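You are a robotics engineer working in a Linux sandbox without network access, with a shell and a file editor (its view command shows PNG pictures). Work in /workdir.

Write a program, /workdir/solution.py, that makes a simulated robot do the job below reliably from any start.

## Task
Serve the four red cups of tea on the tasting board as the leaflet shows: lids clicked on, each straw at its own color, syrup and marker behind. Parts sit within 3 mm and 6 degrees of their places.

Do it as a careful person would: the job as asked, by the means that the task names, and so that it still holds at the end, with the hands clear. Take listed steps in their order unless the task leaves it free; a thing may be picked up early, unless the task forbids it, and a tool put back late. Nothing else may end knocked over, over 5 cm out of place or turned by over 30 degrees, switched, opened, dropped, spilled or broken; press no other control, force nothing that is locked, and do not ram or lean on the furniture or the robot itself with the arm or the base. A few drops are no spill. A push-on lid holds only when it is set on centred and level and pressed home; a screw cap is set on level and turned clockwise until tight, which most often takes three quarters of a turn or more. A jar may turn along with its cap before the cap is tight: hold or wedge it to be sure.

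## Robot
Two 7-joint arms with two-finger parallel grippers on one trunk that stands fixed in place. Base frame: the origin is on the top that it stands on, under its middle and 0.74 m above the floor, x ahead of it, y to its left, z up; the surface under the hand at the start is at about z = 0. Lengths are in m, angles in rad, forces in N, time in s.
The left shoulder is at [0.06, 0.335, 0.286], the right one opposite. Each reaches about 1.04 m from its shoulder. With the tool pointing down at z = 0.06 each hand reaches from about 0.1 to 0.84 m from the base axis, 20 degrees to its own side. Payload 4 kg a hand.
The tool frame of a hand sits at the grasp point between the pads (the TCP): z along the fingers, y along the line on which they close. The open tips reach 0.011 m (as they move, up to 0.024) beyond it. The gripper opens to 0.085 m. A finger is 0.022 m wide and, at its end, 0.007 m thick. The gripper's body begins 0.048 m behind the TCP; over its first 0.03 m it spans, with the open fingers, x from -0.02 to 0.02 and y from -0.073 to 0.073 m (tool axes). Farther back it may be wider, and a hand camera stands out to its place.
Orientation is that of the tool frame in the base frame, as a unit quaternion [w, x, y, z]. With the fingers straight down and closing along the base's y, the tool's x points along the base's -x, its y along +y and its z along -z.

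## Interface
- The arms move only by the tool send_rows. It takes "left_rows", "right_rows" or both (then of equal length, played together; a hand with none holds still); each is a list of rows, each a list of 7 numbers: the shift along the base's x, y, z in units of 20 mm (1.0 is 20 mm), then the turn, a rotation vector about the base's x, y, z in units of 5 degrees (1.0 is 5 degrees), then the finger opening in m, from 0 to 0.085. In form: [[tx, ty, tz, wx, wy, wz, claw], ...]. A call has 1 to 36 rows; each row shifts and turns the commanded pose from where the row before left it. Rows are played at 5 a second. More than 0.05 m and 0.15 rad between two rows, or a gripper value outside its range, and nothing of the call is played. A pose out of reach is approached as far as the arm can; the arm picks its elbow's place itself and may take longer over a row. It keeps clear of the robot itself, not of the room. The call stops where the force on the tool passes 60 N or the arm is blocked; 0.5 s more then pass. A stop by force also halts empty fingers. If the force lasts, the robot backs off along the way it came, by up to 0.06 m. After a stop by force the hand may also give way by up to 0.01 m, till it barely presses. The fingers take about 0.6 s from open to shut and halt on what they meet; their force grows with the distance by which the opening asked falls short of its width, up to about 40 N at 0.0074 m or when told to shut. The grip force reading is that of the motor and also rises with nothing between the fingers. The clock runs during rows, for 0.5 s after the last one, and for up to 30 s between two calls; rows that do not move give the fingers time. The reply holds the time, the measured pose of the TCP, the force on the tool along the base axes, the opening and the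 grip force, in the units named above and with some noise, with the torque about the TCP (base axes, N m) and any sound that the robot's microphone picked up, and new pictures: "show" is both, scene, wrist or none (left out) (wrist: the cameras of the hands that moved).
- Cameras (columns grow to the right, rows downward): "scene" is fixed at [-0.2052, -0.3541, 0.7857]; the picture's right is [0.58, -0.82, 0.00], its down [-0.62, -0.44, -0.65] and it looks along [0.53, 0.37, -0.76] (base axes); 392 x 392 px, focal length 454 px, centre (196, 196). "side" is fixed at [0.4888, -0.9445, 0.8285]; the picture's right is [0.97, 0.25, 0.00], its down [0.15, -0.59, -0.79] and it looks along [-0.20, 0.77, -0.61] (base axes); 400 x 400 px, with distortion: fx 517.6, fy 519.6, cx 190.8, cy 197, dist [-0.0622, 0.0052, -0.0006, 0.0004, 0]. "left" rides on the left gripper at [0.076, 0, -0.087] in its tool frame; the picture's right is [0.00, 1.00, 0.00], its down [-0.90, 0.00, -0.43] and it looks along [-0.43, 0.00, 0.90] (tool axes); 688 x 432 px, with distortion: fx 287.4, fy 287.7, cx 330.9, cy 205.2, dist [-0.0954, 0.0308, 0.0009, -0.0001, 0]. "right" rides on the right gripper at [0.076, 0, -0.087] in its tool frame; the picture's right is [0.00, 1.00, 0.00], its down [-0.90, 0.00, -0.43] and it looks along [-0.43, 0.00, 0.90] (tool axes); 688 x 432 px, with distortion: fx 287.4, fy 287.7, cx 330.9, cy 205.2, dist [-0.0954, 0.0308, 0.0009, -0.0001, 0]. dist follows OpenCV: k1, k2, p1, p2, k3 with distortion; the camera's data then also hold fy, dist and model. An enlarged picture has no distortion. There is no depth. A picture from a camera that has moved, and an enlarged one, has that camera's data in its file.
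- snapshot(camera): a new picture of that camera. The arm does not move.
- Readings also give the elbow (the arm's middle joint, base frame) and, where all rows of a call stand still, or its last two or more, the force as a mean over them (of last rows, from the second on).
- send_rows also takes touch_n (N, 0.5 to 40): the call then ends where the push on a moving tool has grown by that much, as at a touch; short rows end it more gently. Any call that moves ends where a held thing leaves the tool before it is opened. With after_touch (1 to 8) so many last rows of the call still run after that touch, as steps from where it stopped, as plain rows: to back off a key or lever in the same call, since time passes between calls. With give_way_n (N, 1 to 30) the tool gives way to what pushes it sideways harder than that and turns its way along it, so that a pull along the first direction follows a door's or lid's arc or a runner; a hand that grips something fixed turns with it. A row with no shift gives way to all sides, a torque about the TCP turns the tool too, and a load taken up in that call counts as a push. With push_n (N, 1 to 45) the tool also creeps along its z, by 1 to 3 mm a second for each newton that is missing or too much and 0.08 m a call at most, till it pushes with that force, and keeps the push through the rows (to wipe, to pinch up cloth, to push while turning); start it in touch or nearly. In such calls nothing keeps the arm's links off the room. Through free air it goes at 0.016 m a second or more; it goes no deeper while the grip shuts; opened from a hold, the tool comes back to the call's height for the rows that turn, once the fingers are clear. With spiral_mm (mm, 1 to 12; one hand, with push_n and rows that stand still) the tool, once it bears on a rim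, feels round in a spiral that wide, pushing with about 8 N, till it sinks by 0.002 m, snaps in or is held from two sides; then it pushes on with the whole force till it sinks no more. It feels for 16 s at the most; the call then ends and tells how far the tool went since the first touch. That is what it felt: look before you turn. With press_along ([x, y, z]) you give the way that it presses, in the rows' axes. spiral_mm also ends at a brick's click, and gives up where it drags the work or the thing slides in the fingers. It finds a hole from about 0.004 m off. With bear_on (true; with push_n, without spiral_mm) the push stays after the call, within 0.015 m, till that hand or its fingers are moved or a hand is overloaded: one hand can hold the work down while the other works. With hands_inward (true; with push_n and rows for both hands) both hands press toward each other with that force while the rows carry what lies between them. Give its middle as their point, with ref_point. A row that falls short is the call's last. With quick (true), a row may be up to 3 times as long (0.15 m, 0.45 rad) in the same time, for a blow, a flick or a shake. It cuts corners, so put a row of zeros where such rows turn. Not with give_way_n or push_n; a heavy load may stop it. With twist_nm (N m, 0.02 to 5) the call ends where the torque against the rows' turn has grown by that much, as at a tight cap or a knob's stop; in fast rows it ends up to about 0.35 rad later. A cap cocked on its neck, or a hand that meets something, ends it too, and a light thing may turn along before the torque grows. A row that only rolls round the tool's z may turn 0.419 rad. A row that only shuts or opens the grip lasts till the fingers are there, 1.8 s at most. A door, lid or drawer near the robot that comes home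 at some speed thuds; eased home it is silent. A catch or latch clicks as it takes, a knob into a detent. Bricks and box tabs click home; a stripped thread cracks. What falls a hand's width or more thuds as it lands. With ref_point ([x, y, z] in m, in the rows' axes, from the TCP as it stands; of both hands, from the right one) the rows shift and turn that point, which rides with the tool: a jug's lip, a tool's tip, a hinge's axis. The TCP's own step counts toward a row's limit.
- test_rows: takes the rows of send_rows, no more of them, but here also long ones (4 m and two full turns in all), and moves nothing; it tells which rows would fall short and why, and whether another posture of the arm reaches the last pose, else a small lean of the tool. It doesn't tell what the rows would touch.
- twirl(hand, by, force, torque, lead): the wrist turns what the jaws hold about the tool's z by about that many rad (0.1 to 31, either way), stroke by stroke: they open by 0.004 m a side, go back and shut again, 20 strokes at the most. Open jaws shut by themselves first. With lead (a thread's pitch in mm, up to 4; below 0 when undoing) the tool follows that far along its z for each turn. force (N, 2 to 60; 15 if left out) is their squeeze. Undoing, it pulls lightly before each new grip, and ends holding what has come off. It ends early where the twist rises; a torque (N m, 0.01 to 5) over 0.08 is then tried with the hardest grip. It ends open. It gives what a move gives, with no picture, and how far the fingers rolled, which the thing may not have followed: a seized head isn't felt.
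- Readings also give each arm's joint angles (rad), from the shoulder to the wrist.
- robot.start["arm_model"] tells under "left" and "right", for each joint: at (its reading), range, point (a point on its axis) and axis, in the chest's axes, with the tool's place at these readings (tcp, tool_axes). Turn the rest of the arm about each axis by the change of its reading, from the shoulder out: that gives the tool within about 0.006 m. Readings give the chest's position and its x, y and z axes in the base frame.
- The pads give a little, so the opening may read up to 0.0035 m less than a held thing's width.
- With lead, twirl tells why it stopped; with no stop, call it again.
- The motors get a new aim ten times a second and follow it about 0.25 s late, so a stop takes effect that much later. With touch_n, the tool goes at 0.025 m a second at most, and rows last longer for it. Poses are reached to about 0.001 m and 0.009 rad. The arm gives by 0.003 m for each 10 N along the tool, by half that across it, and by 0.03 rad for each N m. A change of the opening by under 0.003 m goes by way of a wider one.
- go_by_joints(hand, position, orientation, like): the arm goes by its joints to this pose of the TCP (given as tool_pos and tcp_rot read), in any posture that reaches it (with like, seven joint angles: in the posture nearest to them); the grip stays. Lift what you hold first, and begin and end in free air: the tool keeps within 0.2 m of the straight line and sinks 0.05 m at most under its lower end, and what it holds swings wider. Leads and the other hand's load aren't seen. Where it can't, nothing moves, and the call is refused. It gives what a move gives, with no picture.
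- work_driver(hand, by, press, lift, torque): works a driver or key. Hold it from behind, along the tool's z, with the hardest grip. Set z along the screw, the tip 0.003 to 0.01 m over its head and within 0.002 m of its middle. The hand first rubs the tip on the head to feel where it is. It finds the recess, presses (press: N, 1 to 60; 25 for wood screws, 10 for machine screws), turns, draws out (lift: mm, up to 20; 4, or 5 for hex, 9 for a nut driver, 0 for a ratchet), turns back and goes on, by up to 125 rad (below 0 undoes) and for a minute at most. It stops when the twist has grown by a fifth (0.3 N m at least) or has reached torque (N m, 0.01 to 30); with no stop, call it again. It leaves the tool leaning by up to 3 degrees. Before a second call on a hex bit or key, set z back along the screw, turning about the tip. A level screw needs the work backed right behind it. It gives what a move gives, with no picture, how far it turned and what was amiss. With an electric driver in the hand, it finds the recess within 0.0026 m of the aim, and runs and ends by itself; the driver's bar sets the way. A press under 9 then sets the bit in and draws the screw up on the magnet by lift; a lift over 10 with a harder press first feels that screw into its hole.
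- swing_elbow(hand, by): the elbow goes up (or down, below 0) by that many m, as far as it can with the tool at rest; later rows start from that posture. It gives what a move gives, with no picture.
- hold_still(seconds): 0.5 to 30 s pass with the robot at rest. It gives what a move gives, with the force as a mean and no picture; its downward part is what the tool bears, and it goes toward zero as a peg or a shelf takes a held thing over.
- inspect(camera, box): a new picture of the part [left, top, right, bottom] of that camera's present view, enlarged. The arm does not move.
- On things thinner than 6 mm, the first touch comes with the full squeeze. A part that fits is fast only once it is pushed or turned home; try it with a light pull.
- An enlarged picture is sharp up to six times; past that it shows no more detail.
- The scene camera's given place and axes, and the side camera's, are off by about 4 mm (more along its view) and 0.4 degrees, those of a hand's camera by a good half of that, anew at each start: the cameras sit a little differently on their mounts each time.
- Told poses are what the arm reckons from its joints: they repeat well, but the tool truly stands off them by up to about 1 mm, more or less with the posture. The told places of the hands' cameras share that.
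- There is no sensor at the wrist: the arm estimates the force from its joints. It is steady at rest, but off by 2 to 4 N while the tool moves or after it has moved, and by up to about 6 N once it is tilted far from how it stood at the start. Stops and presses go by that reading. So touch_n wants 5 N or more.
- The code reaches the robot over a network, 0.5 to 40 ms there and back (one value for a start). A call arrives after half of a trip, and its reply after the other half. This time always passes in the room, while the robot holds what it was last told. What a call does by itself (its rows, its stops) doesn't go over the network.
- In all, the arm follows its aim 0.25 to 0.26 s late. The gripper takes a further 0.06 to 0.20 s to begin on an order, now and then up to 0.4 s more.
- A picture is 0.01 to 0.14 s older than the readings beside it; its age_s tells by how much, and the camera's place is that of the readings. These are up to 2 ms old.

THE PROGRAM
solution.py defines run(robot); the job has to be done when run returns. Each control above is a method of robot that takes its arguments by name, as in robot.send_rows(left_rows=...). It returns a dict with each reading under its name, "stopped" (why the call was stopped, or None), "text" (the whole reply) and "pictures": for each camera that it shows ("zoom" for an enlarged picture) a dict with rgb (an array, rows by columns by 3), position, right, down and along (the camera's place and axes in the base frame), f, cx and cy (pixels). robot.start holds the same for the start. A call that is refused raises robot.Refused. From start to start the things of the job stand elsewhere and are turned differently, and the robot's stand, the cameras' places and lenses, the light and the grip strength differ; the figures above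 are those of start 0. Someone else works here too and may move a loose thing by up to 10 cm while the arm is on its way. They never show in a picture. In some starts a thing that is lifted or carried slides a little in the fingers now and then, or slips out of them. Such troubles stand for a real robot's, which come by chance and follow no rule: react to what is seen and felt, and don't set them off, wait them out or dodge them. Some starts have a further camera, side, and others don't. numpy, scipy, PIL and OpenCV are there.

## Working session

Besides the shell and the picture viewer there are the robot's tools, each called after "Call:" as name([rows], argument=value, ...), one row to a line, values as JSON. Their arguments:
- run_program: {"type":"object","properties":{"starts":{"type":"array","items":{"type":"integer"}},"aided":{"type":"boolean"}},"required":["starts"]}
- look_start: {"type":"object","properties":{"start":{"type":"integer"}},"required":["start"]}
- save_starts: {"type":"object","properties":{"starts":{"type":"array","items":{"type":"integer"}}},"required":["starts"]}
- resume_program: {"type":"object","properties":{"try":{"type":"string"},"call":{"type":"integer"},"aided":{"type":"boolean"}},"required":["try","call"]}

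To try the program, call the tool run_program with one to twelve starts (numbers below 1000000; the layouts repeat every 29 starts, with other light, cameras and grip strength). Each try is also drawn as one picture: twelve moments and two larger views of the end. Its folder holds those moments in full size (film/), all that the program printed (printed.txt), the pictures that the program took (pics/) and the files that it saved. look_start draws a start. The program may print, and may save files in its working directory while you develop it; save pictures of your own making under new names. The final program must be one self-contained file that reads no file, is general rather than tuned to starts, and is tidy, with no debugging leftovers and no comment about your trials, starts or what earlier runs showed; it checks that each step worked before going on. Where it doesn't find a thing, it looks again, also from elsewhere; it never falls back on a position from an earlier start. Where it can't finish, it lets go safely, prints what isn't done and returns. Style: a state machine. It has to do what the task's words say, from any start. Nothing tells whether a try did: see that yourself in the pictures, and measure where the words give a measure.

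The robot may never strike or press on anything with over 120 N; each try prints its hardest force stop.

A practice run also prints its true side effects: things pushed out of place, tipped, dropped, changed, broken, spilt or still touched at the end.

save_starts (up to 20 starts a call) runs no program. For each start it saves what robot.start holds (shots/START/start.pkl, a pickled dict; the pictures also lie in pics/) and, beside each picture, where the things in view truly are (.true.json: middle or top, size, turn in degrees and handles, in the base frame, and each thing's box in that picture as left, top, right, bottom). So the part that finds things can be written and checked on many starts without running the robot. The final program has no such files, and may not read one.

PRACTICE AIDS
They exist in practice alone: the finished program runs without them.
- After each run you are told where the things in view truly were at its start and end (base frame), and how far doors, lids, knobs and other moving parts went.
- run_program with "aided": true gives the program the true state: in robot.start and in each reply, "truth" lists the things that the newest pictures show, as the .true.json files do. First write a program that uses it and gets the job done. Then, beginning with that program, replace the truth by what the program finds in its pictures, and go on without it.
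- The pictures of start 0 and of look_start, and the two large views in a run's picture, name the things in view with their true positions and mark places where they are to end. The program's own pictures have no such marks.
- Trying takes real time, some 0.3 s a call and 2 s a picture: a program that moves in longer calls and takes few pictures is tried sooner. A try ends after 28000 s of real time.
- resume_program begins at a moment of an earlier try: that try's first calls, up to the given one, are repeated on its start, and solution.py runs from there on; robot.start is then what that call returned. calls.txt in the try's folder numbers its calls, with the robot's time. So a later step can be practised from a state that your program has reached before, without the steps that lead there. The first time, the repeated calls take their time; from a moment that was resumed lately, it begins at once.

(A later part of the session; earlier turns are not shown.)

Call:
run_program(starts=[70,71,72,73,74,75,76,77,78,79,80,81])

```text
start 70: the program ran to its end; ended at 580 s after 419 calls; force stops 0; side effects: none; picture: runs/045_start70/film.png
truly, at the start (base frame, m): tasting board middle [0.15, 0.016, 0.016], turned -91.0 degrees; sample cup middle [0.335, 0.218, 0.049], turned -90.0 degrees; reusable straw middle [0.345, -0.18, 0.055], turned -90.0 degrees; sample cup middle [0.335, 0.142, 0.049], turned -92.0 degrees; reusable straw middle [0.345, -0.108, 0.055], turned -90.0 degrees; sample cup middle [0.335, 0.068, 0.049], turned -90.0 degrees; reusable straw middle [0.345, -0.216, 0.055], turned -90.0 degrees; sample cup middle [0.335, -0.007, 0.049], turned -90.0 degrees; reusable straw middle [0.345, -0.144, 0.055], turned -90.0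 degrees; syrup bottle middle [0.386, -0.072, 0.038], turned -170.0 degrees; order marker middle [0.345, -0.252, 0.057], turned -90.0 degrees; cup lid middle [0.073, -0.235, 0.007], turned -111.0 degrees; cup lid middle [0.013, 0.124, 0.007], turned -119.0 degrees; cup lid middle [0.271, -0.209, 0.007], turned 160.0 degrees; cup lid middle [0.231, 0.227, 0.007], turned -87.0 degrees; leaflet middle [0.529, 0.005, 0.133], turned -90.0 degrees
truly, at the end (base frame, m): tasting board middle [0.15, 0.016, 0.016], turned -91.0 degrees; sample cup middle [0.128, 0.13, 0.043], turned 26.0 degrees; reusable straw middle [0.128, 0.129, 0.071], turned 0.0 degrees; sample cup middle [0.126, 0.055, 0.043], turned 72.0 degrees; reusable straw middle [0.125, 0.055, 0.071], turned -90.0 degrees; sample cup middle [0.124, -0.022, 0.043], turned -134.0 degrees; reusable straw middle [0.124, -0.023, 0.071], turned -15.0 degrees; sample cup middle [0.122, -0.097, 0.043], turned -76.0 degrees; reusable straw middle [0.121, -0.097, 0.071], turned -165.0 degrees; syrup bottle middle [0.194, 0.09, 0.052], turned -170.0 degrees; order marker middle [0.188, -0.061, 0.06], turned 105.0 degrees; cup lid middle [0.124, -0.022, 0.068], turned 175.0 degrees; cup lid middle [0.128, 0.13, 0.068], turned -104.0 degrees; cup lid middle [0.122, -0.097, 0.068], turned -125.0 degrees; cup lid middle [0.126, 0.055, 0.068], turned 108.0 degrees; thumb knob middle [0.185, 0.581, 0.123], turned -90.0 degrees
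searches 0
calls 419 views 97 clock 579.8 cpu 59 setbacks 0

start 71: the program ran to its end; ended at 566 s after 418 calls; force stops 0; side effects: none; picture: runs/045_start71/film.png
truly, at the start (base frame, m): tasting board middle [0.298, -0.006, 0.016], turned -85.0 degrees; sample cup middle [0.435, 0.217, 0.049], turned -90.0 degrees; reusable straw middle [0.445, -0.18, 0.055], turned -90.0 degrees; sample cup middle [0.435, 0.142, 0.049], turned -90.0 degrees; reusable straw middle [0.445, -0.108, 0.055], turned -90.0 degrees; sample cup middle [0.435, 0.067, 0.049], turned -90.0 degrees; reusable straw middle [0.445, -0.216, 0.055], turned -90.0 degrees; sample cup middle [0.435, -0.008, 0.049], turned -90.0 degrees; reusable straw middle [0.445, -0.144, 0.055], turned -90.0 degrees; syrup bottle middle [0.119, -0.112, 0.038], turned 86.0 degrees; order marker middle [0.445, -0.252, 0.057], turned -90.0 degrees; cup lid middle [0.168, -0.186, 0.007], turned -98.0 degrees; cup lid middle [0.129, 0.223, 0.007], turned -125.0 degrees; cup lid middle [0.342, -0.236, 0.007], turned -97.0 degrees; cup lid middle [0.28, 0.256, 0.007], turned -42.0 degrees; leaflet middle [0.61, 0.036, 0.133], turned -90.0 degrees
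truly, at the end (base frame, m): tasting board middle [0.298, -0.006, 0.016], turned -85.0 degrees; sample cup middle [0.262, 0.105, 0.043], turned -45.0 degrees; reusable straw middle [0.262, 0.105, 0.071], turned 0.0 degrees; sample cup middle [0.268, 0.031, 0.043], turned -90.0 degrees; reusable straw middle [0.268, 0.031, 0.071], turned -90.0 degrees; sample cup middle [0.276, -0.045, 0.043], turned -93.0 degrees; reusable straw middle [0.275, -0.046, 0.071], turned 0.0 degrees; sample cup middle [0.282, -0.122, 0.043], turned -152.0 degrees; reusable straw middle [0.282, -0.122, 0.071], turned 0.0 degrees; syrup bottle middle [0.333, 0.073, 0.052], turned 26.0 degrees; order marker middle [0.346, -0.076, 0.06], turned 90.0 degrees; cup lid middle [0.276, -0.045, 0.068], turned -113.0 degrees; cup lid middle [0.268, 0.031, 0.068], turned -170.0 degrees; cup lid middle [0.282, -0.122, 0.068], turned -82.0 degrees; cup lid middle [0.262, 0.105, 0.068], turned -43.0 degrees; thumb knob middle [0.285, 0.581, 0.123], turned -90.0 degrees
searches 0
calls 418 views 97 clock 565.9 cpu 59 setbacks 0

start 72: the program ran to its end; ended at 617 s after 431 calls; force stops 0; side effects: none; picture: runs/045_start72/film.png
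truly, at the start (base frame, m): tasting board middle [0.178, 0.012, 0.016], turned -86.0 degrees; sample cup middle [0.335, 0.218, 0.049], turned -90.0 degrees; reusable straw middle [0.345, -0.18, 0.055], turned -90.0 degrees; sample cup middle [0.335, 0.143, 0.049], turned -90.0 degrees; reusable straw middle [0.345, -0.108, 0.055], turned -90.0 degrees; sample cup middle [0.335, 0.068, 0.049], turned -90.0 degrees; reusable straw middle [0.345, -0.216, 0.055], turned -90.0 degrees; sample cup middle [0.336, -0.008, 0.049], turned -90.0 degrees; reusable straw middle [0.345, -0.144, 0.055], turned -90.0 degrees; syrup bottle middle [0.401, -0.242, 0.038], turned 14.0 degrees; order marker middle [0.345, -0.252, 0.057], turned -90.0 degrees; cup lid middle [0.159, -0.263, 0.007], turned -96.0 degrees; cup lid middle [0.154, 0.241, 0.007], turned 15.0 degrees; cup lid middle [0.249, -0.221, 0.007], turned -107.0 degrees; cup lid middle [0.251, 0.266, 0.007], turned -115.0 degrees; leaflet middle [0.485, 0.046, 0.133], turned -88.0 degrees
truly, at the end (base frame, m): tasting board middle [0.178, 0.012, 0.016], turned -86.0 degrees; sample cup middle [0.145, 0.124, 0.043], turned 150.0 degrees; reusable straw middle [0.287, 0.064, 0.003], turned 179.0 degrees; sample cup middle [0.15, 0.049, 0.043], turned -152.0 degrees; reusable straw middle [0.15, 0.049, 0.071], turned -120.0 degrees; sample cup middle [0.155, -0.027, 0.043], turned -130.0 degrees; reusable straw middle [0.155, -0.027, 0.071], turned 26.0 degrees; sample cup middle [0.158, -0.102, 0.043], turned -153.0 degrees; reusable straw middle [0.158, -0.102, 0.071], turned 180.0 degrees; syrup bottle middle [0.215, 0.089, 0.052], turned 29.0 degrees; order marker middle [0.224, -0.059, 0.06], turned 80.0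 degrees; cup lid middle [0.155, -0.027, 0.068], turned -52.0 degrees; cup lid middle [0.145, 0.124, 0.068], turned 30.0 degrees; cup lid middle [0.158, -0.102, 0.068], turned -45.0 degrees; cup lid middle [0.15, 0.049, 0.068], turned 170.0 degrees; thumb knob middle [0.185, 0.581, 0.123], turned -90.0 degrees
carry: the right arm stopped: stopped in row 25 (right hand): the held thing left the tool; the commanded pose is now the measured one
not done: the green straw
searches 1
calls 431 views 101 clock 617.0 cpu 71 setbacks 1

start 73: the program ran to its end; ended at 669 s after 471 calls; force stops 0; side effects: none; picture: runs/045_start73/film.png
truly, at the start (base frame, m): tasting board middle [0.3, -0.05, 0.016], turned -97.0 degrees; sample cup middle [0.435, 0.167, 0.049], turned -90.0 degrees; reusable straw middle [0.445, -0.23, 0.055], turned -90.0 degrees; sample cup middle [0.435, 0.092, 0.049], turned -90.0 degrees; reusable straw middle [0.445, -0.158, 0.055], turned -90.0 degrees; sample cup middle [0.435, 0.017, 0.049], turned -90.0 degrees; reusable straw middle [0.445, -0.266, 0.055], turned -90.0 degrees; sample cup middle [0.435, -0.058, 0.049], turned -90.0 degrees; reusable straw middle [0.445, -0.194, 0.055], turned -90.0 degrees; syrup bottle middle [0.121, -0.132, 0.038], turned -25.0 degrees; order marker middle [0.445, -0.302, 0.057], turned -90.0 degrees; cup lid middle [0.162, -0.244, 0.007], turned -98.0 degrees; cup lid middle [0.168, 0.202, 0.007], turned 42.0 degrees; cup lid middle [0.293, -0.287, 0.007], turned -93.0 degrees; cup lid middle [0.31, 0.206, 0.007], turned 1.0 degrees; leaflet middle [0.601, -0.099, 0.133], turned -88.0 degrees
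truly, at the end (base frame, m): tasting board middle [0.3, -0.05, 0.016], turned -97.0 degrees; sample cup middle [0.288, 0.065, 0.043], turned -151.0 degrees; reusable straw middle [0.288, 0.065, 0.071], turned 15.0 degrees; sample cup middle [0.279, -0.008, 0.043], turned -109.0 degrees; reusable straw middle [0.279, -0.008, 0.071], turned -180.0 degrees; sample cup middle [0.271, -0.084, 0.043], turned -106.0 degrees; sample cup middle [0.261, -0.158, 0.043], turned -45.0 degrees; reusable straw middle [0.261, -0.159, 0.071], turned -180.0 degrees; syrup bottle middle [0.35, 0.02, 0.052], turned -25.0 degrees; order marker middle [0.333, -0.129, 0.06], turned 105.0 degrees; cup lid middle [0.271, -0.084, 0.068], turned 143.0 degrees; cup lid middle [0.279, -0.008, 0.068], turned -121.0 degrees; cup lid middle [0.261, -0.158, 0.068], turned -79.0 degrees; cup lid middle [0.288, 0.065, 0.068], turned -28.0 degrees; thumb knob middle [0.285, 0.531, 0.123], turned -90.0 degrees; bearing bridge middle [0.285, 0.475, 0.112], turned -90.0 degrees
carry: the right arm stopped: stopped in row 4 (right hand): the held thing left the tool; the commanded pose is now the measured one
searches 1
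calls 471 views 107 clock 668.7 cpu 77 setbacks 1

start 74: the program ran to its end; ended at 736 s after 491 calls; force stops 0; side effects: none; picture: runs/045_start74/film.png
truly, at the start (base frame, m): tasting board middle [0.215, -0.011, 0.016], turned -90.0 degrees; sample cup middle [0.385, 0.218, 0.049], turned -90.0 degrees; reusable straw middle [0.395, -0.18, 0.055], turned -90.0 degrees; sample cup middle [0.385, 0.143, 0.049], turned -90.0 degrees; reusable straw middle [0.395, -0.108, 0.055], turned -90.0 degrees; sample cup middle [0.385, 0.068, 0.049], turned -90.0 degrees; reusable straw middle [0.395, -0.216, 0.055], turned -90.0 degrees; sample cup middle [0.386, -0.007, 0.049], turned -88.0 degrees; reusable straw middle [0.395, -0.144, 0.055], turned -90.0 degrees; syrup bottle middle [0.437, -0.319, 0.038], turned 33.0 degrees; order marker middle [0.395, -0.252, 0.057], turned -90.0 degrees; cup lid middle [0.088, -0.14, 0.007], turned -73.0 degrees; cup lid middle [0.095, 0.124, 0.007], turned 97.0 degrees; cup lid middle [0.26, -0.262, 0.007], turned -114.0 degrees; cup lid middle [0.288, 0.228, 0.007], turned -73.0 degrees; leaflet middle [0.547, -0.014, 0.133], turned -93.0 degrees
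truly, at the end (base frame, m): tasting board middle [0.215, -0.011, 0.016], turned -90.0 degrees; sample cup middle [0.188, 0.101, 0.043], turned 149.0 degrees; reusable straw middle [0.188, 0.101, 0.071], turned -23.0 degrees; sample cup middle [0.189, 0.028, 0.043], turned -73.0 degrees; reusable straw middle [0.188, 0.028, 0.071], turned 0.0 degrees; sample cup middle [0.19, -0.049, 0.043], turned -151.0 degrees; reusable straw middle [0.189, -0.049, 0.071], turned 16.0 degrees; sample cup middle [0.19, -0.124, 0.043], turned -27.0 degrees; reusable straw middle [0.19, -0.124, 0.071], turned 15.0 degrees; syrup bottle middle [0.257, 0.064, 0.052], turned 63.0 degrees; order marker middle [0.257, -0.086, 0.06], turned 80.0 degrees; cup lid middle [0.19, -0.049, 0.068], turned -13.0 degrees; cup lid middle [0.189, 0.028, 0.068], turned -38.0 degrees; cup lid middle [0.19, -0.124, 0.068], turned -54.0 degrees; cup lid middle [0.188, 0.101, 0.068], turned 18.0 degrees; thumb knob middle [0.235, 0.581, 0.123], turned -90.0 degrees
carry: the right arm stopped: stopped in row 21 (right hand): the held thing left the tool; the commanded pose is now the measured one
searches 1
calls 491 views 109 clock 736.2 cpu 69 setbacks 1

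start 75: the program ran to its end; ended at 559 s after 423 calls; force stops 0; side effects: none; picture: runs/045_start75/film.png
truly, at the start (base frame, m): tasting board middle [0.253, -0.039, 0.016], turned -95.0 degrees; sample cup middle [0.435, 0.168, 0.049], turned -90.0 degrees; reusable straw middle [0.445, -0.23, 0.055], turned -90.0 degrees; sample cup middle [0.435, 0.093, 0.049], turned -90.0 degrees; reusable straw middle [0.445, -0.158, 0.055], turned -90.0 degrees; sample cup middle [0.435, 0.018, 0.049], turned -90.0 degrees; reusable straw middle [0.445, -0.266, 0.055], turned -90.0 degrees; sample cup middle [0.435, -0.057, 0.049], turned -90.0 degrees; reusable straw middle [0.445, -0.194, 0.055], turned -90.0 degrees; syrup bottle middle [0.455, -0.12, 0.038], turned -160.0 degrees; order marker middle [0.445, -0.302, 0.057], turned -90.0 degrees; cup lid middle [0.224, -0.257, 0.007], turned -81.0 degrees; cup lid middle [0.251, 0.203, 0.007], turned -72.0 degrees; cup lid middle [0.333, -0.252, 0.007], turned -90.0 degrees; cup lid middle [0.348, 0.192, 0.007], turned -121.0 degrees; leaflet middle [0.62, -0.069, 0.133], turned -89.0 degrees
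truly, at the end (base frame, m): tasting board middle [0.253, -0.039, 0.016], turned -95.0 degrees; sample cup middle [0.237, 0.077, 0.043], turned -58.0 degrees; reusable straw middle [0.237, 0.077, 0.071], turned 0.0 degrees; sample cup middle [0.23, 0.001, 0.043], turned -153.0 degrees; reusable straw middle [0.23, 0.001, 0.071], turned 0.0 degrees; sample cup middle [0.225, -0.074, 0.043], turned -108.0 degrees; reusable straw middle [0.225, -0.074, 0.071], turned 0.0 degrees; sample cup middle [0.217, -0.151, 0.043], turned -120.0 degrees; reusable straw middle [0.217, -0.151, 0.071], turned 105.0 degrees; syrup bottle middle [0.301, 0.032, 0.052], turned -158.0 degrees; order marker middle [0.288, -0.117, 0.06], turned 105.0 degrees; cup lid middle [0.217, -0.151, 0.068], turned -111.0 degrees; cup lid middle [0.23, 0.001, 0.068], turned -117.0 degrees; cup lid middle [0.225, -0.074, 0.068], turned -120.0 degrees; cup lid middle [0.237, 0.077, 0.068], turned 166.0 degrees; thumb knob middle [0.285, 0.531, 0.123], turned -90.0 degrees
searches 0
calls 423 views 97 clock 559.4 cpu 57 setbacks 0

start 76: the program ran to its end; ended at 573 s after 410 calls; force stops 0; side effects: none; picture: runs/045_start76/film.png
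truly, at the start (base frame, m): tasting board middle [0.264, -0.014, 0.016], turned -92.0 degrees; sample cup middle [0.385, 0.218, 0.049], turned -90.0 degrees; reusable straw middle [0.395, -0.18, 0.055], turned -90.0 degrees; sample cup middle [0.385, 0.143, 0.049], turned -90.0 degrees; reusable straw middle [0.395, -0.108, 0.055], turned -90.0 degrees; sample cup middle [0.385, 0.068, 0.049], turned -90.0 degrees; reusable straw middle [0.395, -0.216, 0.055], turned -90.0 degrees; sample cup middle [0.385, -0.007, 0.049], turned -90.0 degrees; reusable straw middle [0.395, -0.144, 0.055], turned -90.0 degrees; syrup bottle middle [0.163, -0.28, 0.038], turned -69.0 degrees; order marker middle [0.395, -0.252, 0.057], turned -90.0 degrees; cup lid middle [0.12, -0.166, 0.007], turned -119.0 degrees; cup lid middle [0.151, 0.194, 0.007], turned -88.0 degrees; cup lid middle [0.329, -0.233, 0.007], turned -81.0 degrees; cup lid middle [0.299, 0.237, 0.007], turned -71.0 degrees; leaflet middle [0.551, 0.037, 0.133], turned -94.0 degrees
truly, at the end (base frame, m): tasting board middle [0.264, -0.014, 0.016], turned -92.0 degrees; sample cup middle [0.242, 0.101, 0.043], turned -59.0 degrees; reusable straw middle [0.242, 0.1, 0.071], turned 180.0 degrees; sample cup middle [0.241, 0.025, 0.043], turned -151.0 degrees; reusable straw middle [0.24, 0.025, 0.071], turned -90.0 degrees; sample cup middle [0.238, -0.05, 0.043], turned -90.0 degrees; reusable straw middle [0.238, -0.051, 0.071], turned 180.0 degrees; sample cup middle [0.236, -0.125, 0.043], turned -30.0 degrees; reusable straw middle [0.236, -0.125, 0.071], turned -179.0 degrees; syrup bottle middle [0.309, 0.06, 0.052], turned -84.0 degrees; order marker middle [0.304, -0.09, 0.06], turned 90.0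 degrees; cup lid middle [0.238, -0.05, 0.068], turned -59.0 degrees; cup lid middle [0.241, 0.025, 0.068], turned 151.0 degrees; cup lid middle [0.236, -0.125, 0.068], turned 160.0 degrees; cup lid middle [0.242, 0.101, 0.068], turned -177.0 degrees; thumb knob middle [0.235, 0.581, 0.123], turned -90.0 degrees
searches 0
calls 410 views 97 clock 573.0 cpu 56 setbacks 0

start 77: the program ran to its end; ended at 575 s after 421 calls; force stops 0; side effects: none; picture: runs/045_start77/film.png
truly, at the start (base frame, m): tasting board middle [0.218, -0.001, 0.016], turned -105.0 degrees; sample cup middle [0.385, 0.217, 0.049], turned -90.0 degrees; reusable straw middle [0.395, -0.18, 0.055], turned -90.0 degrees; sample cup middle [0.385, 0.142, 0.049], turned -90.0 degrees; reusable straw middle [0.395, -0.108, 0.055], turned -90.0 degrees; sample cup middle [0.385, 0.067, 0.049], turned -90.0 degrees; reusable straw middle [0.395, -0.216, 0.055], turned -90.0 degrees; sample cup middle [0.385, -0.008, 0.049], turned -90.0 degrees; reusable straw middle [0.395, -0.144, 0.055], turned -90.0 degrees; syrup bottle middle [0.448, -0.235, 0.038], turned 177.0 degrees; order marker middle [0.395, -0.252, 0.057], turned -90.0 degrees; cup lid middle [0.159, -0.219, 0.007], turned -111.0 degrees; cup lid middle [0.183, 0.226, 0.007], turned -75.0 degrees; cup lid middle [0.29, -0.235, 0.007], turned -102.0 degrees; cup lid middle [0.268, 0.21, 0.007], turned -91.0 degrees; leaflet middle [0.579, 0.005, 0.133], turned -90.0 degrees
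truly, at the end (base frame, m): tasting board middle [0.218, -0.001, 0.016], turned -105.0 degrees; sample cup middle [0.223, 0.115, 0.043], turned 150.0 degrees; reusable straw middle [0.222, 0.116, 0.071], turned 150.0 degrees; sample cup middle [0.203, 0.043, 0.043], turned -106.0 degrees; reusable straw middle [0.203, 0.044, 0.071], turned -90.0 degrees; sample cup middle [0.185, -0.031, 0.043], turned -154.0 degrees; reusable straw middle [0.185, -0.031, 0.071], turned 0.0 degrees; sample cup middle [0.165, -0.102, 0.043], turned -45.0 degrees; reusable straw middle [0.166, -0.102, 0.071], turned 180.0 degrees; syrup bottle middle [0.279, 0.061, 0.052], turned -33.0 degrees; order marker middle [0.239, -0.085, 0.06], turned 90.0 degrees; cup lid middle [0.165, -0.102, 0.068], turned 174.0 degrees; cup lid middle [0.203, 0.043, 0.068], turned 119.0 degrees; cup lid middle [0.185, -0.031, 0.068], turned -58.0 degrees; cup lid middle [0.223, 0.115, 0.068], turned -75.0 degrees; thumb knob middle [0.235, 0.581, 0.123], turned -90.0 degrees
searches 0
calls 421 views 97 clock 574.7 cpu 55 setbacks 0

start 78: the program ran to its end; ended at 680 s after 485 calls; force stops 0; side effects: none; picture: runs/045_start78/film.png
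truly, at the start (base frame, m): tasting board middle [0.242, 0.003, 0.016], turned -95.0 degrees; sample cup middle [0.385, 0.218, 0.049], turned -90.0 degrees; reusable straw middle [0.395, -0.18, 0.055], turned -90.0 degrees; sample cup middle [0.385, 0.143, 0.049], turned -90.0 degrees; reusable straw middle [0.395, -0.108, 0.055], turned -90.0 degrees; sample cup middle [0.385, 0.068, 0.049], turned -90.0 degrees; reusable straw middle [0.395, -0.216, 0.055], turned -90.0 degrees; sample cup middle [0.385, -0.007, 0.049], turned -90.0 degrees; reusable straw middle [0.395, -0.144, 0.055], turned -90.0 degrees; syrup bottle middle [0.263, -0.293, 0.038], turned 117.0 degrees; order marker middle [0.395, -0.252, 0.057], turned -90.0 degrees; cup lid middle [0.103, -0.183, 0.007], turned -95.0 degrees; cup lid middle [0.116, 0.237, 0.007], turned -81.0 degrees; cup lid middle [0.296, -0.208, 0.007], turned -111.0 degrees; cup lid middle [0.279, 0.25, 0.007], turned 132.0 degrees; leaflet middle [0.559, -0.048, 0.133], turned -90.0 degrees
truly, at the end (base frame, m): tasting board middle [0.242, 0.003, 0.016], turned -95.0 degrees; sample cup middle [0.223, 0.118, 0.043], turned 148.0 degrees; reusable straw middle [0.222, 0.118, 0.071], turned 165.0 degrees; sample cup middle [0.22, 0.042, 0.043], turned -108.0 degrees; reusable straw middle [0.22, 0.042, 0.071], turned -90.0 degrees; sample cup middle [0.213, -0.034, 0.043], turned -153.0 degrees; reusable straw middle [0.213, -0.034, 0.071], turned 0.0 degrees; sample cup middle [0.208, -0.107, 0.043], turned -45.0 degrees; reusable straw middle [0.208, -0.107, 0.071], turned -180.0 degrees; syrup bottle middle [0.29, 0.074, 0.052], turned 57.0 degrees; order marker middle [0.277, -0.075, 0.06], turned 100.0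 degrees; cup lid middle [0.213, -0.034, 0.068], turned -35.0 degrees; cup lid middle [0.22, 0.042, 0.068], turned -94.0 degrees; cup lid middle [0.208, -0.107, 0.068], turned -140.0 degrees; cup lid middle [0.223, 0.118, 0.068], turned 132.0 degrees; thumb knob middle [0.235, 0.581, 0.123], turned -90.0 degrees
insert: the lid has left the fingers
searches 1
calls 485 views 110 clock 680.0 cpu 74 setbacks 1

start 79: the program ran to its end; ended at 583 s after 422 calls; force stops 0; side effects: none; picture: runs/045_start79/film.png
truly, at the start (base frame, m): tasting board middle [0.289, -0.038, 0.016], turned -96.0 degrees; sample cup middle [0.435, 0.168, 0.049], turned -90.0 degrees; reusable straw middle [0.445, -0.23, 0.055], turned -90.0 degrees; sample cup middle [0.435, 0.093, 0.049], turned -90.0 degrees; reusable straw middle [0.445, -0.158, 0.055], turned -90.0 degrees; sample cup middle [0.435, 0.018, 0.049], turned -90.0 degrees; reusable straw middle [0.445, -0.266, 0.055], turned -90.0 degrees; sample cup middle [0.435, -0.057, 0.049], turned -90.0 degrees; reusable straw middle [0.445, -0.194, 0.055], turned -90.0 degrees; syrup bottle middle [0.179, -0.242, 0.038], turned 6.0 degrees; order marker middle [0.445, -0.302, 0.057], turned -90.0 degrees; cup lid middle [0.252, -0.245, 0.007], turned -91.0 degrees; cup lid middle [0.158, 0.207, 0.007], turned 131.0 degrees; cup lid middle [0.343, -0.251, 0.007], turned -114.0 degrees; cup lid middle [0.308, 0.193, 0.007], turned -166.0 degrees; leaflet middle [0.598, -0.028, 0.133], turned -92.0 degrees
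truly, at the end (base frame, m): tasting board middle [0.289, -0.038, 0.016], turned -96.0 degrees; sample cup middle [0.276, 0.078, 0.043], turned -28.0 degrees; reusable straw middle [0.276, 0.078, 0.071], turned 0.0 degrees; sample cup middle [0.268, 0.002, 0.043], turned -152.0 degrees; reusable straw middle [0.268, 0.002, 0.071], turned 0.0 degrees; sample cup middle [0.261, -0.073, 0.043], turned -107.0 degrees; reusable straw middle [0.261, -0.074, 0.071], turned 0.0 degrees; sample cup middle [0.252, -0.148, 0.043], turned -45.0 degrees; reusable straw middle [0.252, -0.149, 0.071], turned 0.0 degrees; syrup bottle middle [0.34, 0.032, 0.052], turned -114.0 degrees; order marker middle [0.325, -0.118, 0.06], turned 104.0 degrees; cup lid middle [0.252, -0.148, 0.068], turned -90.0 degrees; cup lid middle [0.268, 0.002, 0.068], turned -19.0 degrees; cup lid middle [0.261, -0.074, 0.068], turned 172.0 degrees; cup lid middle [0.276, 0.078, 0.068], turned -167.0 degrees; thumb knob middle [0.285, 0.531, 0.123], turned -90.0 degrees
searches 0
calls 422 views 97 clock 582.8 cpu 56 setbacks 0

start 80: the program ran to its end; ended at 575 s after 430 calls; force stops 0; side effects: none; picture: runs/045_start80/film.png
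truly, at the start (base frame, m): tasting board middle [0.24, -0.332, 0.016], turned -85.0 degrees; sample cup middle [0.436, -0.133, 0.049], turned -86.0 degrees; reusable straw middle [0.445, -0.53, 0.055], turned -90.0 degrees; sample cup middle [0.435, -0.207, 0.049], turned -90.0 degrees; reusable straw middle [0.445, -0.458, 0.055], turned -90.0 degrees; sample cup middle [0.435, -0.282, 0.049], turned -90.0 degrees; reusable straw middle [0.445, -0.566, 0.055], turned -90.0 degrees; sample cup middle [0.435, -0.357, 0.049], turned -90.0 degrees; reusable straw middle [0.445, -0.494, 0.055], turned -90.0 degrees; syrup bottle middle [0.076, -0.63, 0.038], turned 72.0 degrees; order marker middle [0.445, -0.602, 0.057], turned -90.0 degrees; cup lid middle [0.194, -0.584, 0.007], turned -19.0 degrees; cup lid middle [0.234, -0.113, 0.007], turned -111.0 degrees; cup lid middle [0.295, -0.61, 0.007], turned -99.0 degrees; cup lid middle [0.35, -0.115, 0.007], turned -107.0 degrees; thumb knob middle [0.285, 0.119, 0.123], turned -90.0 degrees
truly, at the end (base frame, m): tasting board middle [0.24, -0.332, 0.016], turned -85.0 degrees; sample cup middle [0.207, -0.223, 0.043], turned -148.0 degrees; reusable straw middle [0.207, -0.222, 0.071], turned 0.0 degrees; sample cup middle [0.212, -0.298, 0.043], turned -74.0 degrees; reusable straw middle [0.212, -0.298, 0.071], turned 0.0 degrees; sample cup middle [0.218, -0.373, 0.043], turned -136.0 degrees; reusable straw middle [0.218, -0.373, 0.071], turned 105.0 degrees; sample cup middle [0.223, -0.448, 0.043], turned -120.0 degrees; reusable straw middle [0.224, -0.448, 0.071], turned -75.0 degrees; syrup bottle middle [0.276, -0.255, 0.052], turned -154.0 degrees; order marker middle [0.288, -0.403, 0.06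], turned 75.0 degrees; cup lid middle [0.223, -0.448, 0.068], turned 26.0 degrees; cup lid middle [0.218, -0.373, 0.068], turned -66.0 degrees; cup lid middle [0.207, -0.223, 0.068], turned 21.0 degrees; cup lid middle [0.212, -0.298, 0.068], turned -13.0 degrees; dropper bottle middle [0.31, -0.815, 0.038], turned -90.0 degrees
searches 0
calls 430 views 97 clock 575.1 cpu 42 setbacks 0

start 81: the program ran to its end; ended at 578 s after 413 calls; force stops 0; side effects: none; picture: runs/045_start81/film.png
truly, at the start (base frame, m): tasting board middle [0.317, -0.035, 0.016], turned -87.0 degrees; sample cup middle [0.435, 0.167, 0.049], turned -90.0 degrees; reusable straw middle [0.445, -0.23, 0.055], turned -90.0 degrees; sample cup middle [0.435, 0.092, 0.049], turned -90.0 degrees; reusable straw middle [0.445, -0.158, 0.055], turned -90.0 degrees; sample cup middle [0.435, 0.017, 0.049], turned -90.0 degrees; reusable straw middle [0.445, -0.266, 0.055], turned -90.0 degrees; sample cup middle [0.435, -0.058, 0.049], turned -90.0 degrees; reusable straw middle [0.445, -0.194, 0.055], turned -90.0 degrees; syrup bottle middle [0.181, -0.165, 0.038], turned 163.0 degrees; order marker middle [0.445, -0.302, 0.057], turned -90.0 degrees; cup lid middle [0.177, -0.282, 0.007], turned -86.0 degrees; cup lid middle [0.16, 0.128, 0.007], turned -91.0 degrees; cup lid middle [0.291, -0.309, 0.007], turned -126.0 degrees; cup lid middle [0.253, 0.208, 0.007], turned 71.0 degrees; leaflet middle [0.58, 0.029, 0.133], turned -91.0 degrees
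truly, at the end (base frame, m): tasting board middle [0.317, -0.035, 0.016], turned -87.0 degrees; sample cup middle [0.283, 0.077, 0.043], turned -13.0 degrees; reusable straw middle [0.283, 0.077, 0.071], turned 0.0 degrees; sample cup middle [0.288, 0.002, 0.043], turned -91.0 degrees; reusable straw middle [0.289, 0.002, 0.071], turned 180.0 degrees; sample cup middle [0.293, -0.072, 0.043], turned -92.0 degrees; reusable straw middle [0.293, -0.072, 0.071], turned 0.0 degrees; sample cup middle [0.298, -0.149, 0.043], turned -151.0 degrees; reusable straw middle [0.298, -0.15, 0.071], turned -180.0 degrees; syrup bottle middle [0.355, 0.043, 0.052], turned 162.0 degrees; order marker middle [0.363, -0.107, 0.06], turned 105.0 degrees; cup lid middle [0.293, -0.072, 0.068], turned -41.0 degrees; cup lid middle [0.288, 0.002, 0.068], turned 149.0 degrees; cup lid middle [0.298, -0.149, 0.068], turned -141.0 degrees; cup lid middle [0.283, 0.077, 0.068], turned 26.0 degrees; muddler middle [0.31, -0.573, 0.053], turned -90.0 degrees
searches 0
calls 413 views 97 clock 577.6 cpu 58 setbacks 0
```

```bash
cd /workdir; ls runs/045_start72 runs/045_start72/film; cat sm.sh rl.sh lg.sh; ./lg.sh 045_start72 "left the tool" 3 40 1 200
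```

```text
runs/045_start72:
calls.txt
dump.pkl
film
film.png
log.txt
pics
printed.txt
solution.py

runs/045_start72/film:
00_0s.png
01_29s.png
02_62s.png
03_88s.png
04_123s.png
05_157s.png
06_199s.png
07_253s.png
08_314s.png
09_417s.png
10_525s.png
11_617s.png
#!/bin/bash
# sm.sh RUN : the recovery story of a run
grep -E "NOPLAN|DRAG|DROP|SET_DOWN|sight|OFFER|TAKE|NUDGE|!!|REFUSED|Traceback|Error|APPROACH.*lean (0\.[1-9]|[1-9])|leant|limit" runs/$1/log.txt | grep -v "not done\|sight 0.2\|held thing left" | tr -d ',' | sed -E 's/  */ /g; s/; the commanded pose.*//; s/stopped in row [0-9]+ \([a-z]+ hand\)://' | cut -c1-${2:-150}
#!/bin/bash
# rl.sh RUN from to : part of a run's log
sed -n "${2:-1},${3:-80}p" /workdir/runs/$1/log.txt | tr -d ',' | sed 's/  */ /g; s/the force on the tool changed by as much as was asked/TOUCH/' | cut -c1-${4:-200}
#!/bin/bash
# lg.sh RUN pattern before after [max] [width]
grep -n -m${5:-1} -B${3:-5} -A${4:-5} -E "$2" /workdir/runs/$1/log.txt | tr -d ',' | sed -E 's/  */ /g; s/ el [0-9.]+ (\[[^]]*\])?//; s/stopped in row ([0-9]+) \([a-z]+ hand\):/row\1/; s/; the commanded pose.*//; s/\{.touch_n.: 6\}/T/' | cut -c1-${6:-170}
397- 448.4 #319 r 1r [346.0 -179.6 102.7] F [-2.5 0.9 2.3] w 0.0059 36.1
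398- 450.1 #320 r 6r [346.3 -178.7 137.4] F [-2.8 0.0 0.2] w 0.0059 35.8
399- 450.1 CARRY
400: 455.6 #322 r 27r [230.5 75.2 197.0] F [-2.7 -1.4 0.5] w 0.0 30.8 heard: thud | row25 the held thing left the tool
401- 455.6 !! carry: the right arm stopped: row25 the held thing left the tool
402- 455.6 RECOVER
403- 456.5 #323 r 1r [231.8 74.3 196.9] F [-3.3 -1.6 0.9] w 0.018 0.0
404- 456.5 SEARCH
405- 457.6 #324 r 3r [231.7 74.6 217.1] F [-2.6 -0.4 0.0] w 0.018 0.1
406- 459.2 #326 r 5r [157.2 74.6 193.8] F [-3.8 0.4 1.5] w 0.0847 0.1
407- 462.2 #329 r 12r [256.1 35.0 194.8] F [-2.5 1.1 -0.7] w 0.0847 0.1 
408- 464.8 #332 r 10r [260.8 142.1 194.8] F [-2.1 -0.4 -2.0] w 0.0847 0.1 
409- 468.0 #335 r 13r [293.8 -26.9 212.9] F [-1.6 -0.9 -0.7] w 0.0847 0.0 
410- 468.0 fit board [71 72 73 74] 0.78 [152.5 10.7 31.7] d [1.5 -0.7 -0.3] lean [0.0 0.0] 
411- 468.0 sight 0.2 straw [71 72 73 74] 0.7 [286.6 64.2 3.1] lean 91 
412- 479.3 #338 r 26r [233.5 64.4 143.8] F [-2.6 1.6 -0.1] w 0.0847 0.0 
413- 482.3 #341 r 12r [311.9 24.5 143.8] F [-4.2 -1.5 1.8] w 0.0847 0.1 
414- 485.3 #344 r 12r [309.0 112.7 144.6] F [-1.6 1.0 -0.2] w 0.0847 0.0 
415- 488.5 #347 r 13r [336.6 -22.2 163.2] F [-4.8 -0.3 0.9] w 0.0847 0.2 
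416- 488.5 sight 0.05 straw [75 76 77 78] 0.77 [287.4 63.8 3.3] lean 90 
417- 488.5 CHOOSE
418- 488.5 NOPLAN straw [287.4 63.8 3.3] lean 90
419- 488.5 APPROACH the blue straw right cost 1.0 yaw 4.71 slant 0.0 h 0.075 [344.6 -214.1 7.1] lean 0.0
420- 499.1 #350 r 13r [343.9 -214.0 151.2] F [-3.6 -1.5 -0.4] w 0.018 0.1 
421- 499.1 fit straw [79] 0.91 [346.2 -215.1 6.8] d [1.6 -1.0 -0.3] lean [0.0 0.0] 
422- 499.1 colour blue {'blue': 1.0 'pink': 0.0 'green': 0.0 'yellow': 0.0}
423- 499.1 GRASP
424- 500.1 #352 r 2r [346.8 -214.8 150.8] F [-4.1 -1.3 -0.8] w 0.018 0.1
425- 502.8 #353 r 11r [346.7 -215.5 103.2] F [-3.1 -0.1 1.3] w 0.018 0.0 T 
426- 502.8 fit straw [80] 0.92 [346.1 -215.3 6.7] d [-0.1 -0.2 -0.1] lean [0.0 0.0] 
427- 502.8 fit straw [80 79] 0.92 [346.2 -215.1 6.8] d [0.1 0.2 0.1] lean [0.0 0.0] 
428- 503.9 #355 r 2r [346.8 -215.5 102.2] F [-3.0 0.0 1.2] w 0.018 0.1
429- 504.8 #356 r 2r [346.0 -214.6 102.4] F [-2.7 -0.3 1.2] w 0.018 0.1
430- 505.7 #357 r 2r [346.1 -214.6 101.1] F [-2.8 -0.5 0.3] w 0.018 0.1
431- 506.8 #358 r 1r [346.1 -214.6 101.1] F [-2.8 -0.7 0.5] w 0.0059 36.2
432- 508.5 #359 r 6r [345.9 -215.3 136.2] F [-3.3 -2.0 0.1] w 0.0059 36.2
433- 508.5 CARRY
434- 514.6 #361 r 27r [210.4 -27.5 194.6] F [-2.4 0.1 1.5] w 0.0059 36.2 
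435- 514.6 AIM
436- 514.6 fit straw [81] 0.92 [212.1 -28.0 100.8] d [1.0 -0.3 0.5] lean [-0.3 0.2] 
437- 514.6 fit straw [81] 0.93 [211.9 -27.9 101.6] d [0.7 -0.2 1.3] lean [-0.4 0.1] 
438- 514.6 fit lid [82] 0.95 [156.0 -26.6 62.3] d [0.4 0.7 -0.1] lean [0.1 0.1] 
439- 514.6 INSERT
440- 516.3 #364 r 5r [154.7 -26.5 194.4] F [-3.9 -0.9 0.7] w 0.0059 36.2
```

View /workdir/runs/045_start72/film.png

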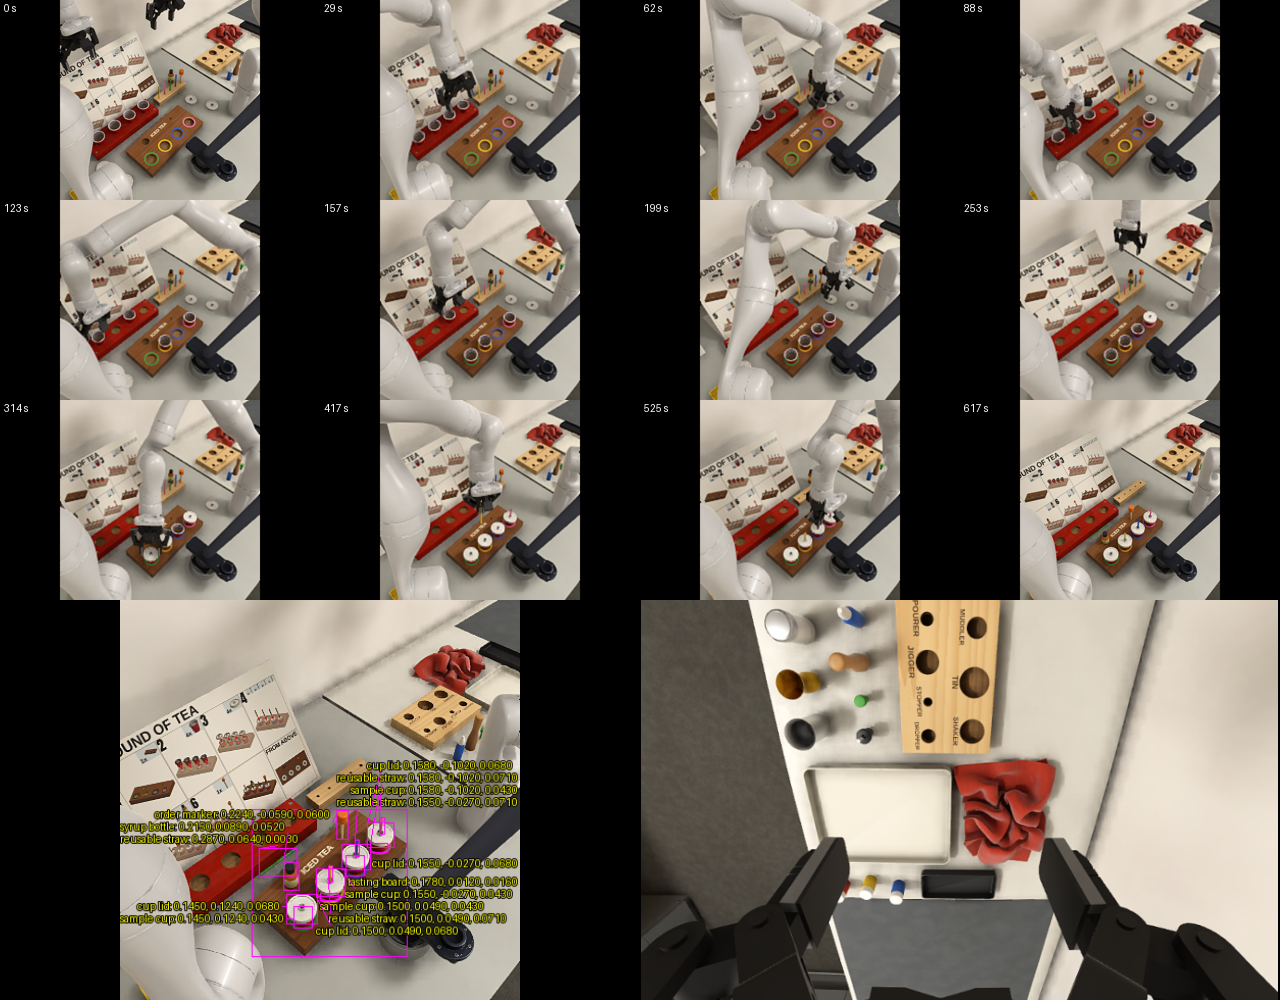

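```bash
cd /workdir; python3 dv.py 045_start72 2 0.9 71:x 72:x 75:x 77:x; cat src/d_kinds.py; sed -n 1,203p src/a_geometry.py
```

```text
# ---------------------------------------------------------------------------------------------
# The things of the job
# ---------------------------------------------------------------------------------------------

BOARD_TOP = 0.032
RING_SPOTS = [(0.0, 0.075 * (1.5 - index)) for index in range(4)]
BIG_HOLE_SPOT, SMALL_HOLE_SPOT = (0.068, 0.075), (0.068, -0.075)

RING = Shape((Circle(0.027, 0.0, inside=BLUER), Circle(0.0212, 0.0, inside=(1, -1, -1))))
BIG_HOLE = Shape((Circle(0.015, 0.0, inside=DARKER),))
SMALL_HOLE = Shape((Circle(0.0045, 0.0, inside=DARKER),))
BOARD = Shape(tuple(shape.circles[0]._replace(centre=spot) for shape, spot in (
    *((RING, spot) for spot in RING_SPOTS), (BIG_HOLE, BIG_HOLE_SPOT), (SMALL_HOLE, SMALL_HOLE_SPOT))))

CUP = Shape((Circle(0.0245, 0.0455, ON_TOP, BRIGHTER), Circle(0.0215, 0.0462, ON_TOP, DARKER)),
            solid=((0.0, 0.015), (0.043, 0.0222), (0.044, 0.0245), (0.047, 0.0245)))
PINCHED_CUP = Shape((*(rim._replace(oval=0.02) for rim in CUP.circles),
                     Circle(0.0155, 0.0005, BOTTOM_END)),
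                    (Wall(0.0155, 0.001, 0.025, flare=0.15),), CUP.solid)
LID = Shape((Circle(0.0266, 0.0, BOTTOM_RIM), Circle(0.0266, 0.009, TOP_RIM), Circle(0.023, 0.009),
             Circle(0.0053, 0.013, ON_TOP, DARKER), Circle(0.0255, 0.0075, ("none", "far")),
             Circle(0.0033, 0.0075, UNDERNEATH, DARKER)),
            solid=((0.0, 0.0266), (0.008, 0.0266), (0.0085, 0.0067), (0.013, 0.0067)),
            hollow_up_to=0.006)
STRAW = Shape((Circle(0.00295, 0.0005, BOTTOM_END), Circle(0.003, 0.0948, TOP_END)),
              (Wall(0.00295, 0.001, 0.095),), ((0.0, 0.003), (0.095, 0.003)))
BOTTLE = Shape((Circle(0.014, 0.002, BOTTOM_END), Circle(0.014, 0.0224, BAND),
                Circle(0.014, 0.0463, BAND), Circle(0.009, 0.0611, BAND),
                Circle(0.0089, 0.0753, TOP_END, DARKER)),
               (Wall(0.014, 0.002, 0.053), Wall(0.0089, 0.063, 0.075)),
               ((0.0, 0.014), (0.053, 0.014), (0.0615, 0.009), (0.076, 0.009)))
MARKER = Shape((Circle(0.004, 0.002, BOTTOM_END), Circle(0.0109, 0.079, BOTTOM_END),
                Circle(0.0107, 0.0981, TOP_END)),
               (Wall(0.004, 0.003, 0.075), Wall(0.0109, 0.079, 0.098)),
               ((0.0, 0.004), (0.075, 0.004), (0.079, 0.011), (0.1, 0.011)))

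"""Serve a round of tea: cups, lids, straws, syrup and marker go onto the tasting board.

The hand cameras survey the table and are calibrated on the board's rings.  Each part is then
fetched and fitted by the state machine at the end of this file, which looks before every
grasp and insertion and checks the result afterwards.  Lengths are in m, angles in rad.
"""
import collections
import enum
import functools
import itertools
import math
from dataclasses import dataclass, field, replace
from typing import Callable, NamedTuple

import cv2
import numpy as np
from scipy import ndimage, spatial
from scipy.spatial.transform import Rotation

# ---------------------------------------------------------------------------------------------
# Poses and the shape of the robot
# ---------------------------------------------------------------------------------------------

UP = np.array([0.0, 0.0, 1.0])
FINGERS_DOWN = np.diag([-1.0, 1.0, -1.0])
UPPER_ARM, FOREARM, WRIST_TO_TCP = 0.4208, 0.3143, 0.3095
LINK_RADIUS = 0.05
ARM_STIFFNESS = 3300
FULLY_OPEN = 0.085
PAD_HALF_WIDTH = 0.011
CAMERA_AT = np.array([0.076, 0.0, -0.087])
MAST = (np.array([-0.01, 0.0, 0.12]), np.array([-0.18, 0.0, 0.85]), 0.025)
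POST = ((np.zeros(3), np.array([0.0, 0.0, 0.07]), 0.053),
        (np.array([-0.08, 0.0, 0.11]), np.array([0.062, 0.0, 0.11]), 0.033))


def unit(vector):
    return vector / np.linalg.norm(vector, axis=-1, keepdims=True)


def level(angle):
    """The horizontal unit vector at this bearing."""
    return np.array([math.cos(angle), math.sin(angle), 0.0])


def bearing(vector):
    return math.atan2(vector[1], vector[0])


def apart(a, b):
    """Horizontal distance of two points."""
    return math.hypot(a[0] - b[0], a[1] - b[1])


def at_height(point, z):
    return np.array([point[0], point[1], z])


def turned(rotation_vector):
    return Rotation.from_rotvec(rotation_vector).as_matrix()


def turn_between(axes_from, axes_to):
    return Rotation.from_matrix(axes_to @ axes_from.T).as_rotvec()


class Frame(NamedTuple):
    """Any pose of the TCP."""
    pos: np.ndarray
    axes: np.ndarray


@dataclass(frozen=True, eq=False)
class Pose:
    """A pose of the TCP that closes level.  The camera looks toward yaw; pitch leans the wrist there."""
    pos: np.ndarray
    yaw: float
    pitch: float

    def axes(self):
        cy, sy = math.cos(self.yaw), math.sin(self.yaw)
        cp, sp = math.cos(self.pitch), math.sin(self.pitch)
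        return np.array([[cy * cp, -sy, cy * sp],
                         [sy * cp, cy, sy * sp],
                         [-sp, 0.0, cp]]) @ FINGERS_DOWN

    @classmethod
    def nearest(cls, pos, axes):
        yaw = bearing(axes[:, 1]) - math.pi / 2
        return cls(pos, yaw, math.atan2(-axes[:, 2] @ level(yaw), -axes[2, 2]))

    def moved(self, shift):
        return replace(self, pos=self.pos + shift)

    def lifted_to(self, z):
        return replace(self, pos=at_height(self.pos, max(z, self.pos[2])))

    def carry(self, points):
        """Tool coordinates to base coordinates."""
        return self.pos + points @ self.axes.T


def tip_reach(opening):
    """How far the fingertips stand beyond the TCP; they swing on a 57 mm link."""
    return 0.05715 * math.sqrt(1 - (opening / 0.1143 - 0.0924) ** 2) - 0.0326


def fingertips(opening):
    """The front corners of the pads, in tool coordinates."""
    return np.array([(x, y, tip_reach(opening)) for x in (-PAD_HALF_WIDTH, PAD_HALF_WIDTH)
                     for y in (-opening / 2, opening / 2)])


def finger_boxes(opening):
    """Corner pairs, in tool coordinates, of boxes round the fingers and their links."""
    tip, half = tip_reach(opening), opening / 2
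    boxes = []
    for width, thickness, back, front in ((PAD_HALF_WIDTH, 0.0075, 0.007, 0.0),
                                          (PAD_HALF_WIDTH, 0.014, 0.040, 0.007),
                                          (0.019, 0.014, 0.062, 0.039),
                                          (0.017, 0.034, 0.062, 0.043)):
        boxes.append(((-width, half, tip - back), (width, half + thickness, tip - front)))
        boxes.append(((-width, -half - thickness, tip - back), (width, -half, tip - front)))
    knuckle = 0.066 + 0.1 * opening
    boxes.append(((-0.02, -knuckle, -0.1), (0.02, knuckle, min(tip - 0.062, -0.046))))
    return np.array(boxes)


@functools.lru_cache(maxsize=None)
def hand_points(opening):
    """Points on the outside of the whole hand, with its cameras, in tool coordinates."""
    body = np.array([((-0.034, -0.034, -0.26), (0.034, 0.034, -0.1)),
                     ((-0.058, -0.018, -0.124), (-0.03, 0.018, -0.084)),
                     ((0.06, -0.018, -0.118), (0.1, 0.018, -0.084)),
                     ((0.034, -0.046, -0.176), (0.082, 0.046, -0.135))])
    points = []
    for low, high in np.concatenate([finger_boxes(opening), body]):
        spacing = 0.007 if high[2] > -0.09 else 0.014
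        ticks = [np.linspace(a, b, math.ceil((b - a) / spacing) + 1) for a, b in zip(low, high)]
        grid = np.stack(np.meshgrid(*ticks), -1).reshape(-1, 3)
        points.append(grid[(np.isclose(grid, low) | np.isclose(grid, high)).any(1)])
    return np.concatenate(points)


@dataclass(frozen=True)
class Grip:
    """A way to pinch a part."""
    opening: float          # to go round it
    width: float            # as read when it is held
    squeeze: float          # as asked for to hold it
    pitches: tuple          # of the hand
    heights: tuple          # where along its axis the fingertips may go
    depths: tuple = (0.0,)  # and how far beyond that point

    @property
    def tight(self):
        return replace(self, opening=(self.opening + self.width) / 2)

    def points(self):
        """The open hand, and where its fingertips will be when they have closed."""
        return np.concatenate([hand_points(self.opening), fingertips(self.width)])


def distance_to_rod(points, start, end, radius):
    along = np.clip((points - start) @ (end - start) / np.sum((end - start) ** 2), 0, 1)
    return np.linalg.norm(points - start - along[:, None] * (end - start), axis=1) - radius


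@dataclass
class Block:
    """An obstacle that stands on the table: a rectangle in plan, grown by a radius."""
    centre: np.ndarray
    top: float
    radius: float = 0.0
    half_size: tuple = (0.0, 0.0)
    yaw: float = 0.0

    def distance(self, points):
        c, s = math.cos(self.yaw), math.sin(self.yaw)
        dx, dy = points[:, 0] - self.centre[0], points[:, 1] - self.centre[1]
        beside = np.hypot(np.maximum(np.abs(c * dx + s * dy) - self.half_size[0], 0),
                          np.maximum(np.abs(c * dy - s * dx) - self.half_size[1], 0))
        return np.hypot(np.maximum(beside - self.radius, 0),
                        np.maximum(points[:, 2] - self.top, 0))

    def contains(self, point):
        return self.distance(point[None])[0] == 0

    def hides(self, points, eye):
        """Which of the points lie behind the block or down in one of its holes."""
        share = (self.top - 0.002 - points[:, 2:]) / (eye[2] - points[:, 2:])
        return (share[:, 0] > 0) & np.any([self.distance(points + part * share * (eye - points)) == 0
                                           for part in (0.0, 0.5, 1.0)], axis=0)

    def could_touch(self, point, reach):
        return apart(point, self.centre) < reach + self.radius + math.hypot(*self.half_size)


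TABLE = Block(np.zeros(3), 0.0, 2.0)
```

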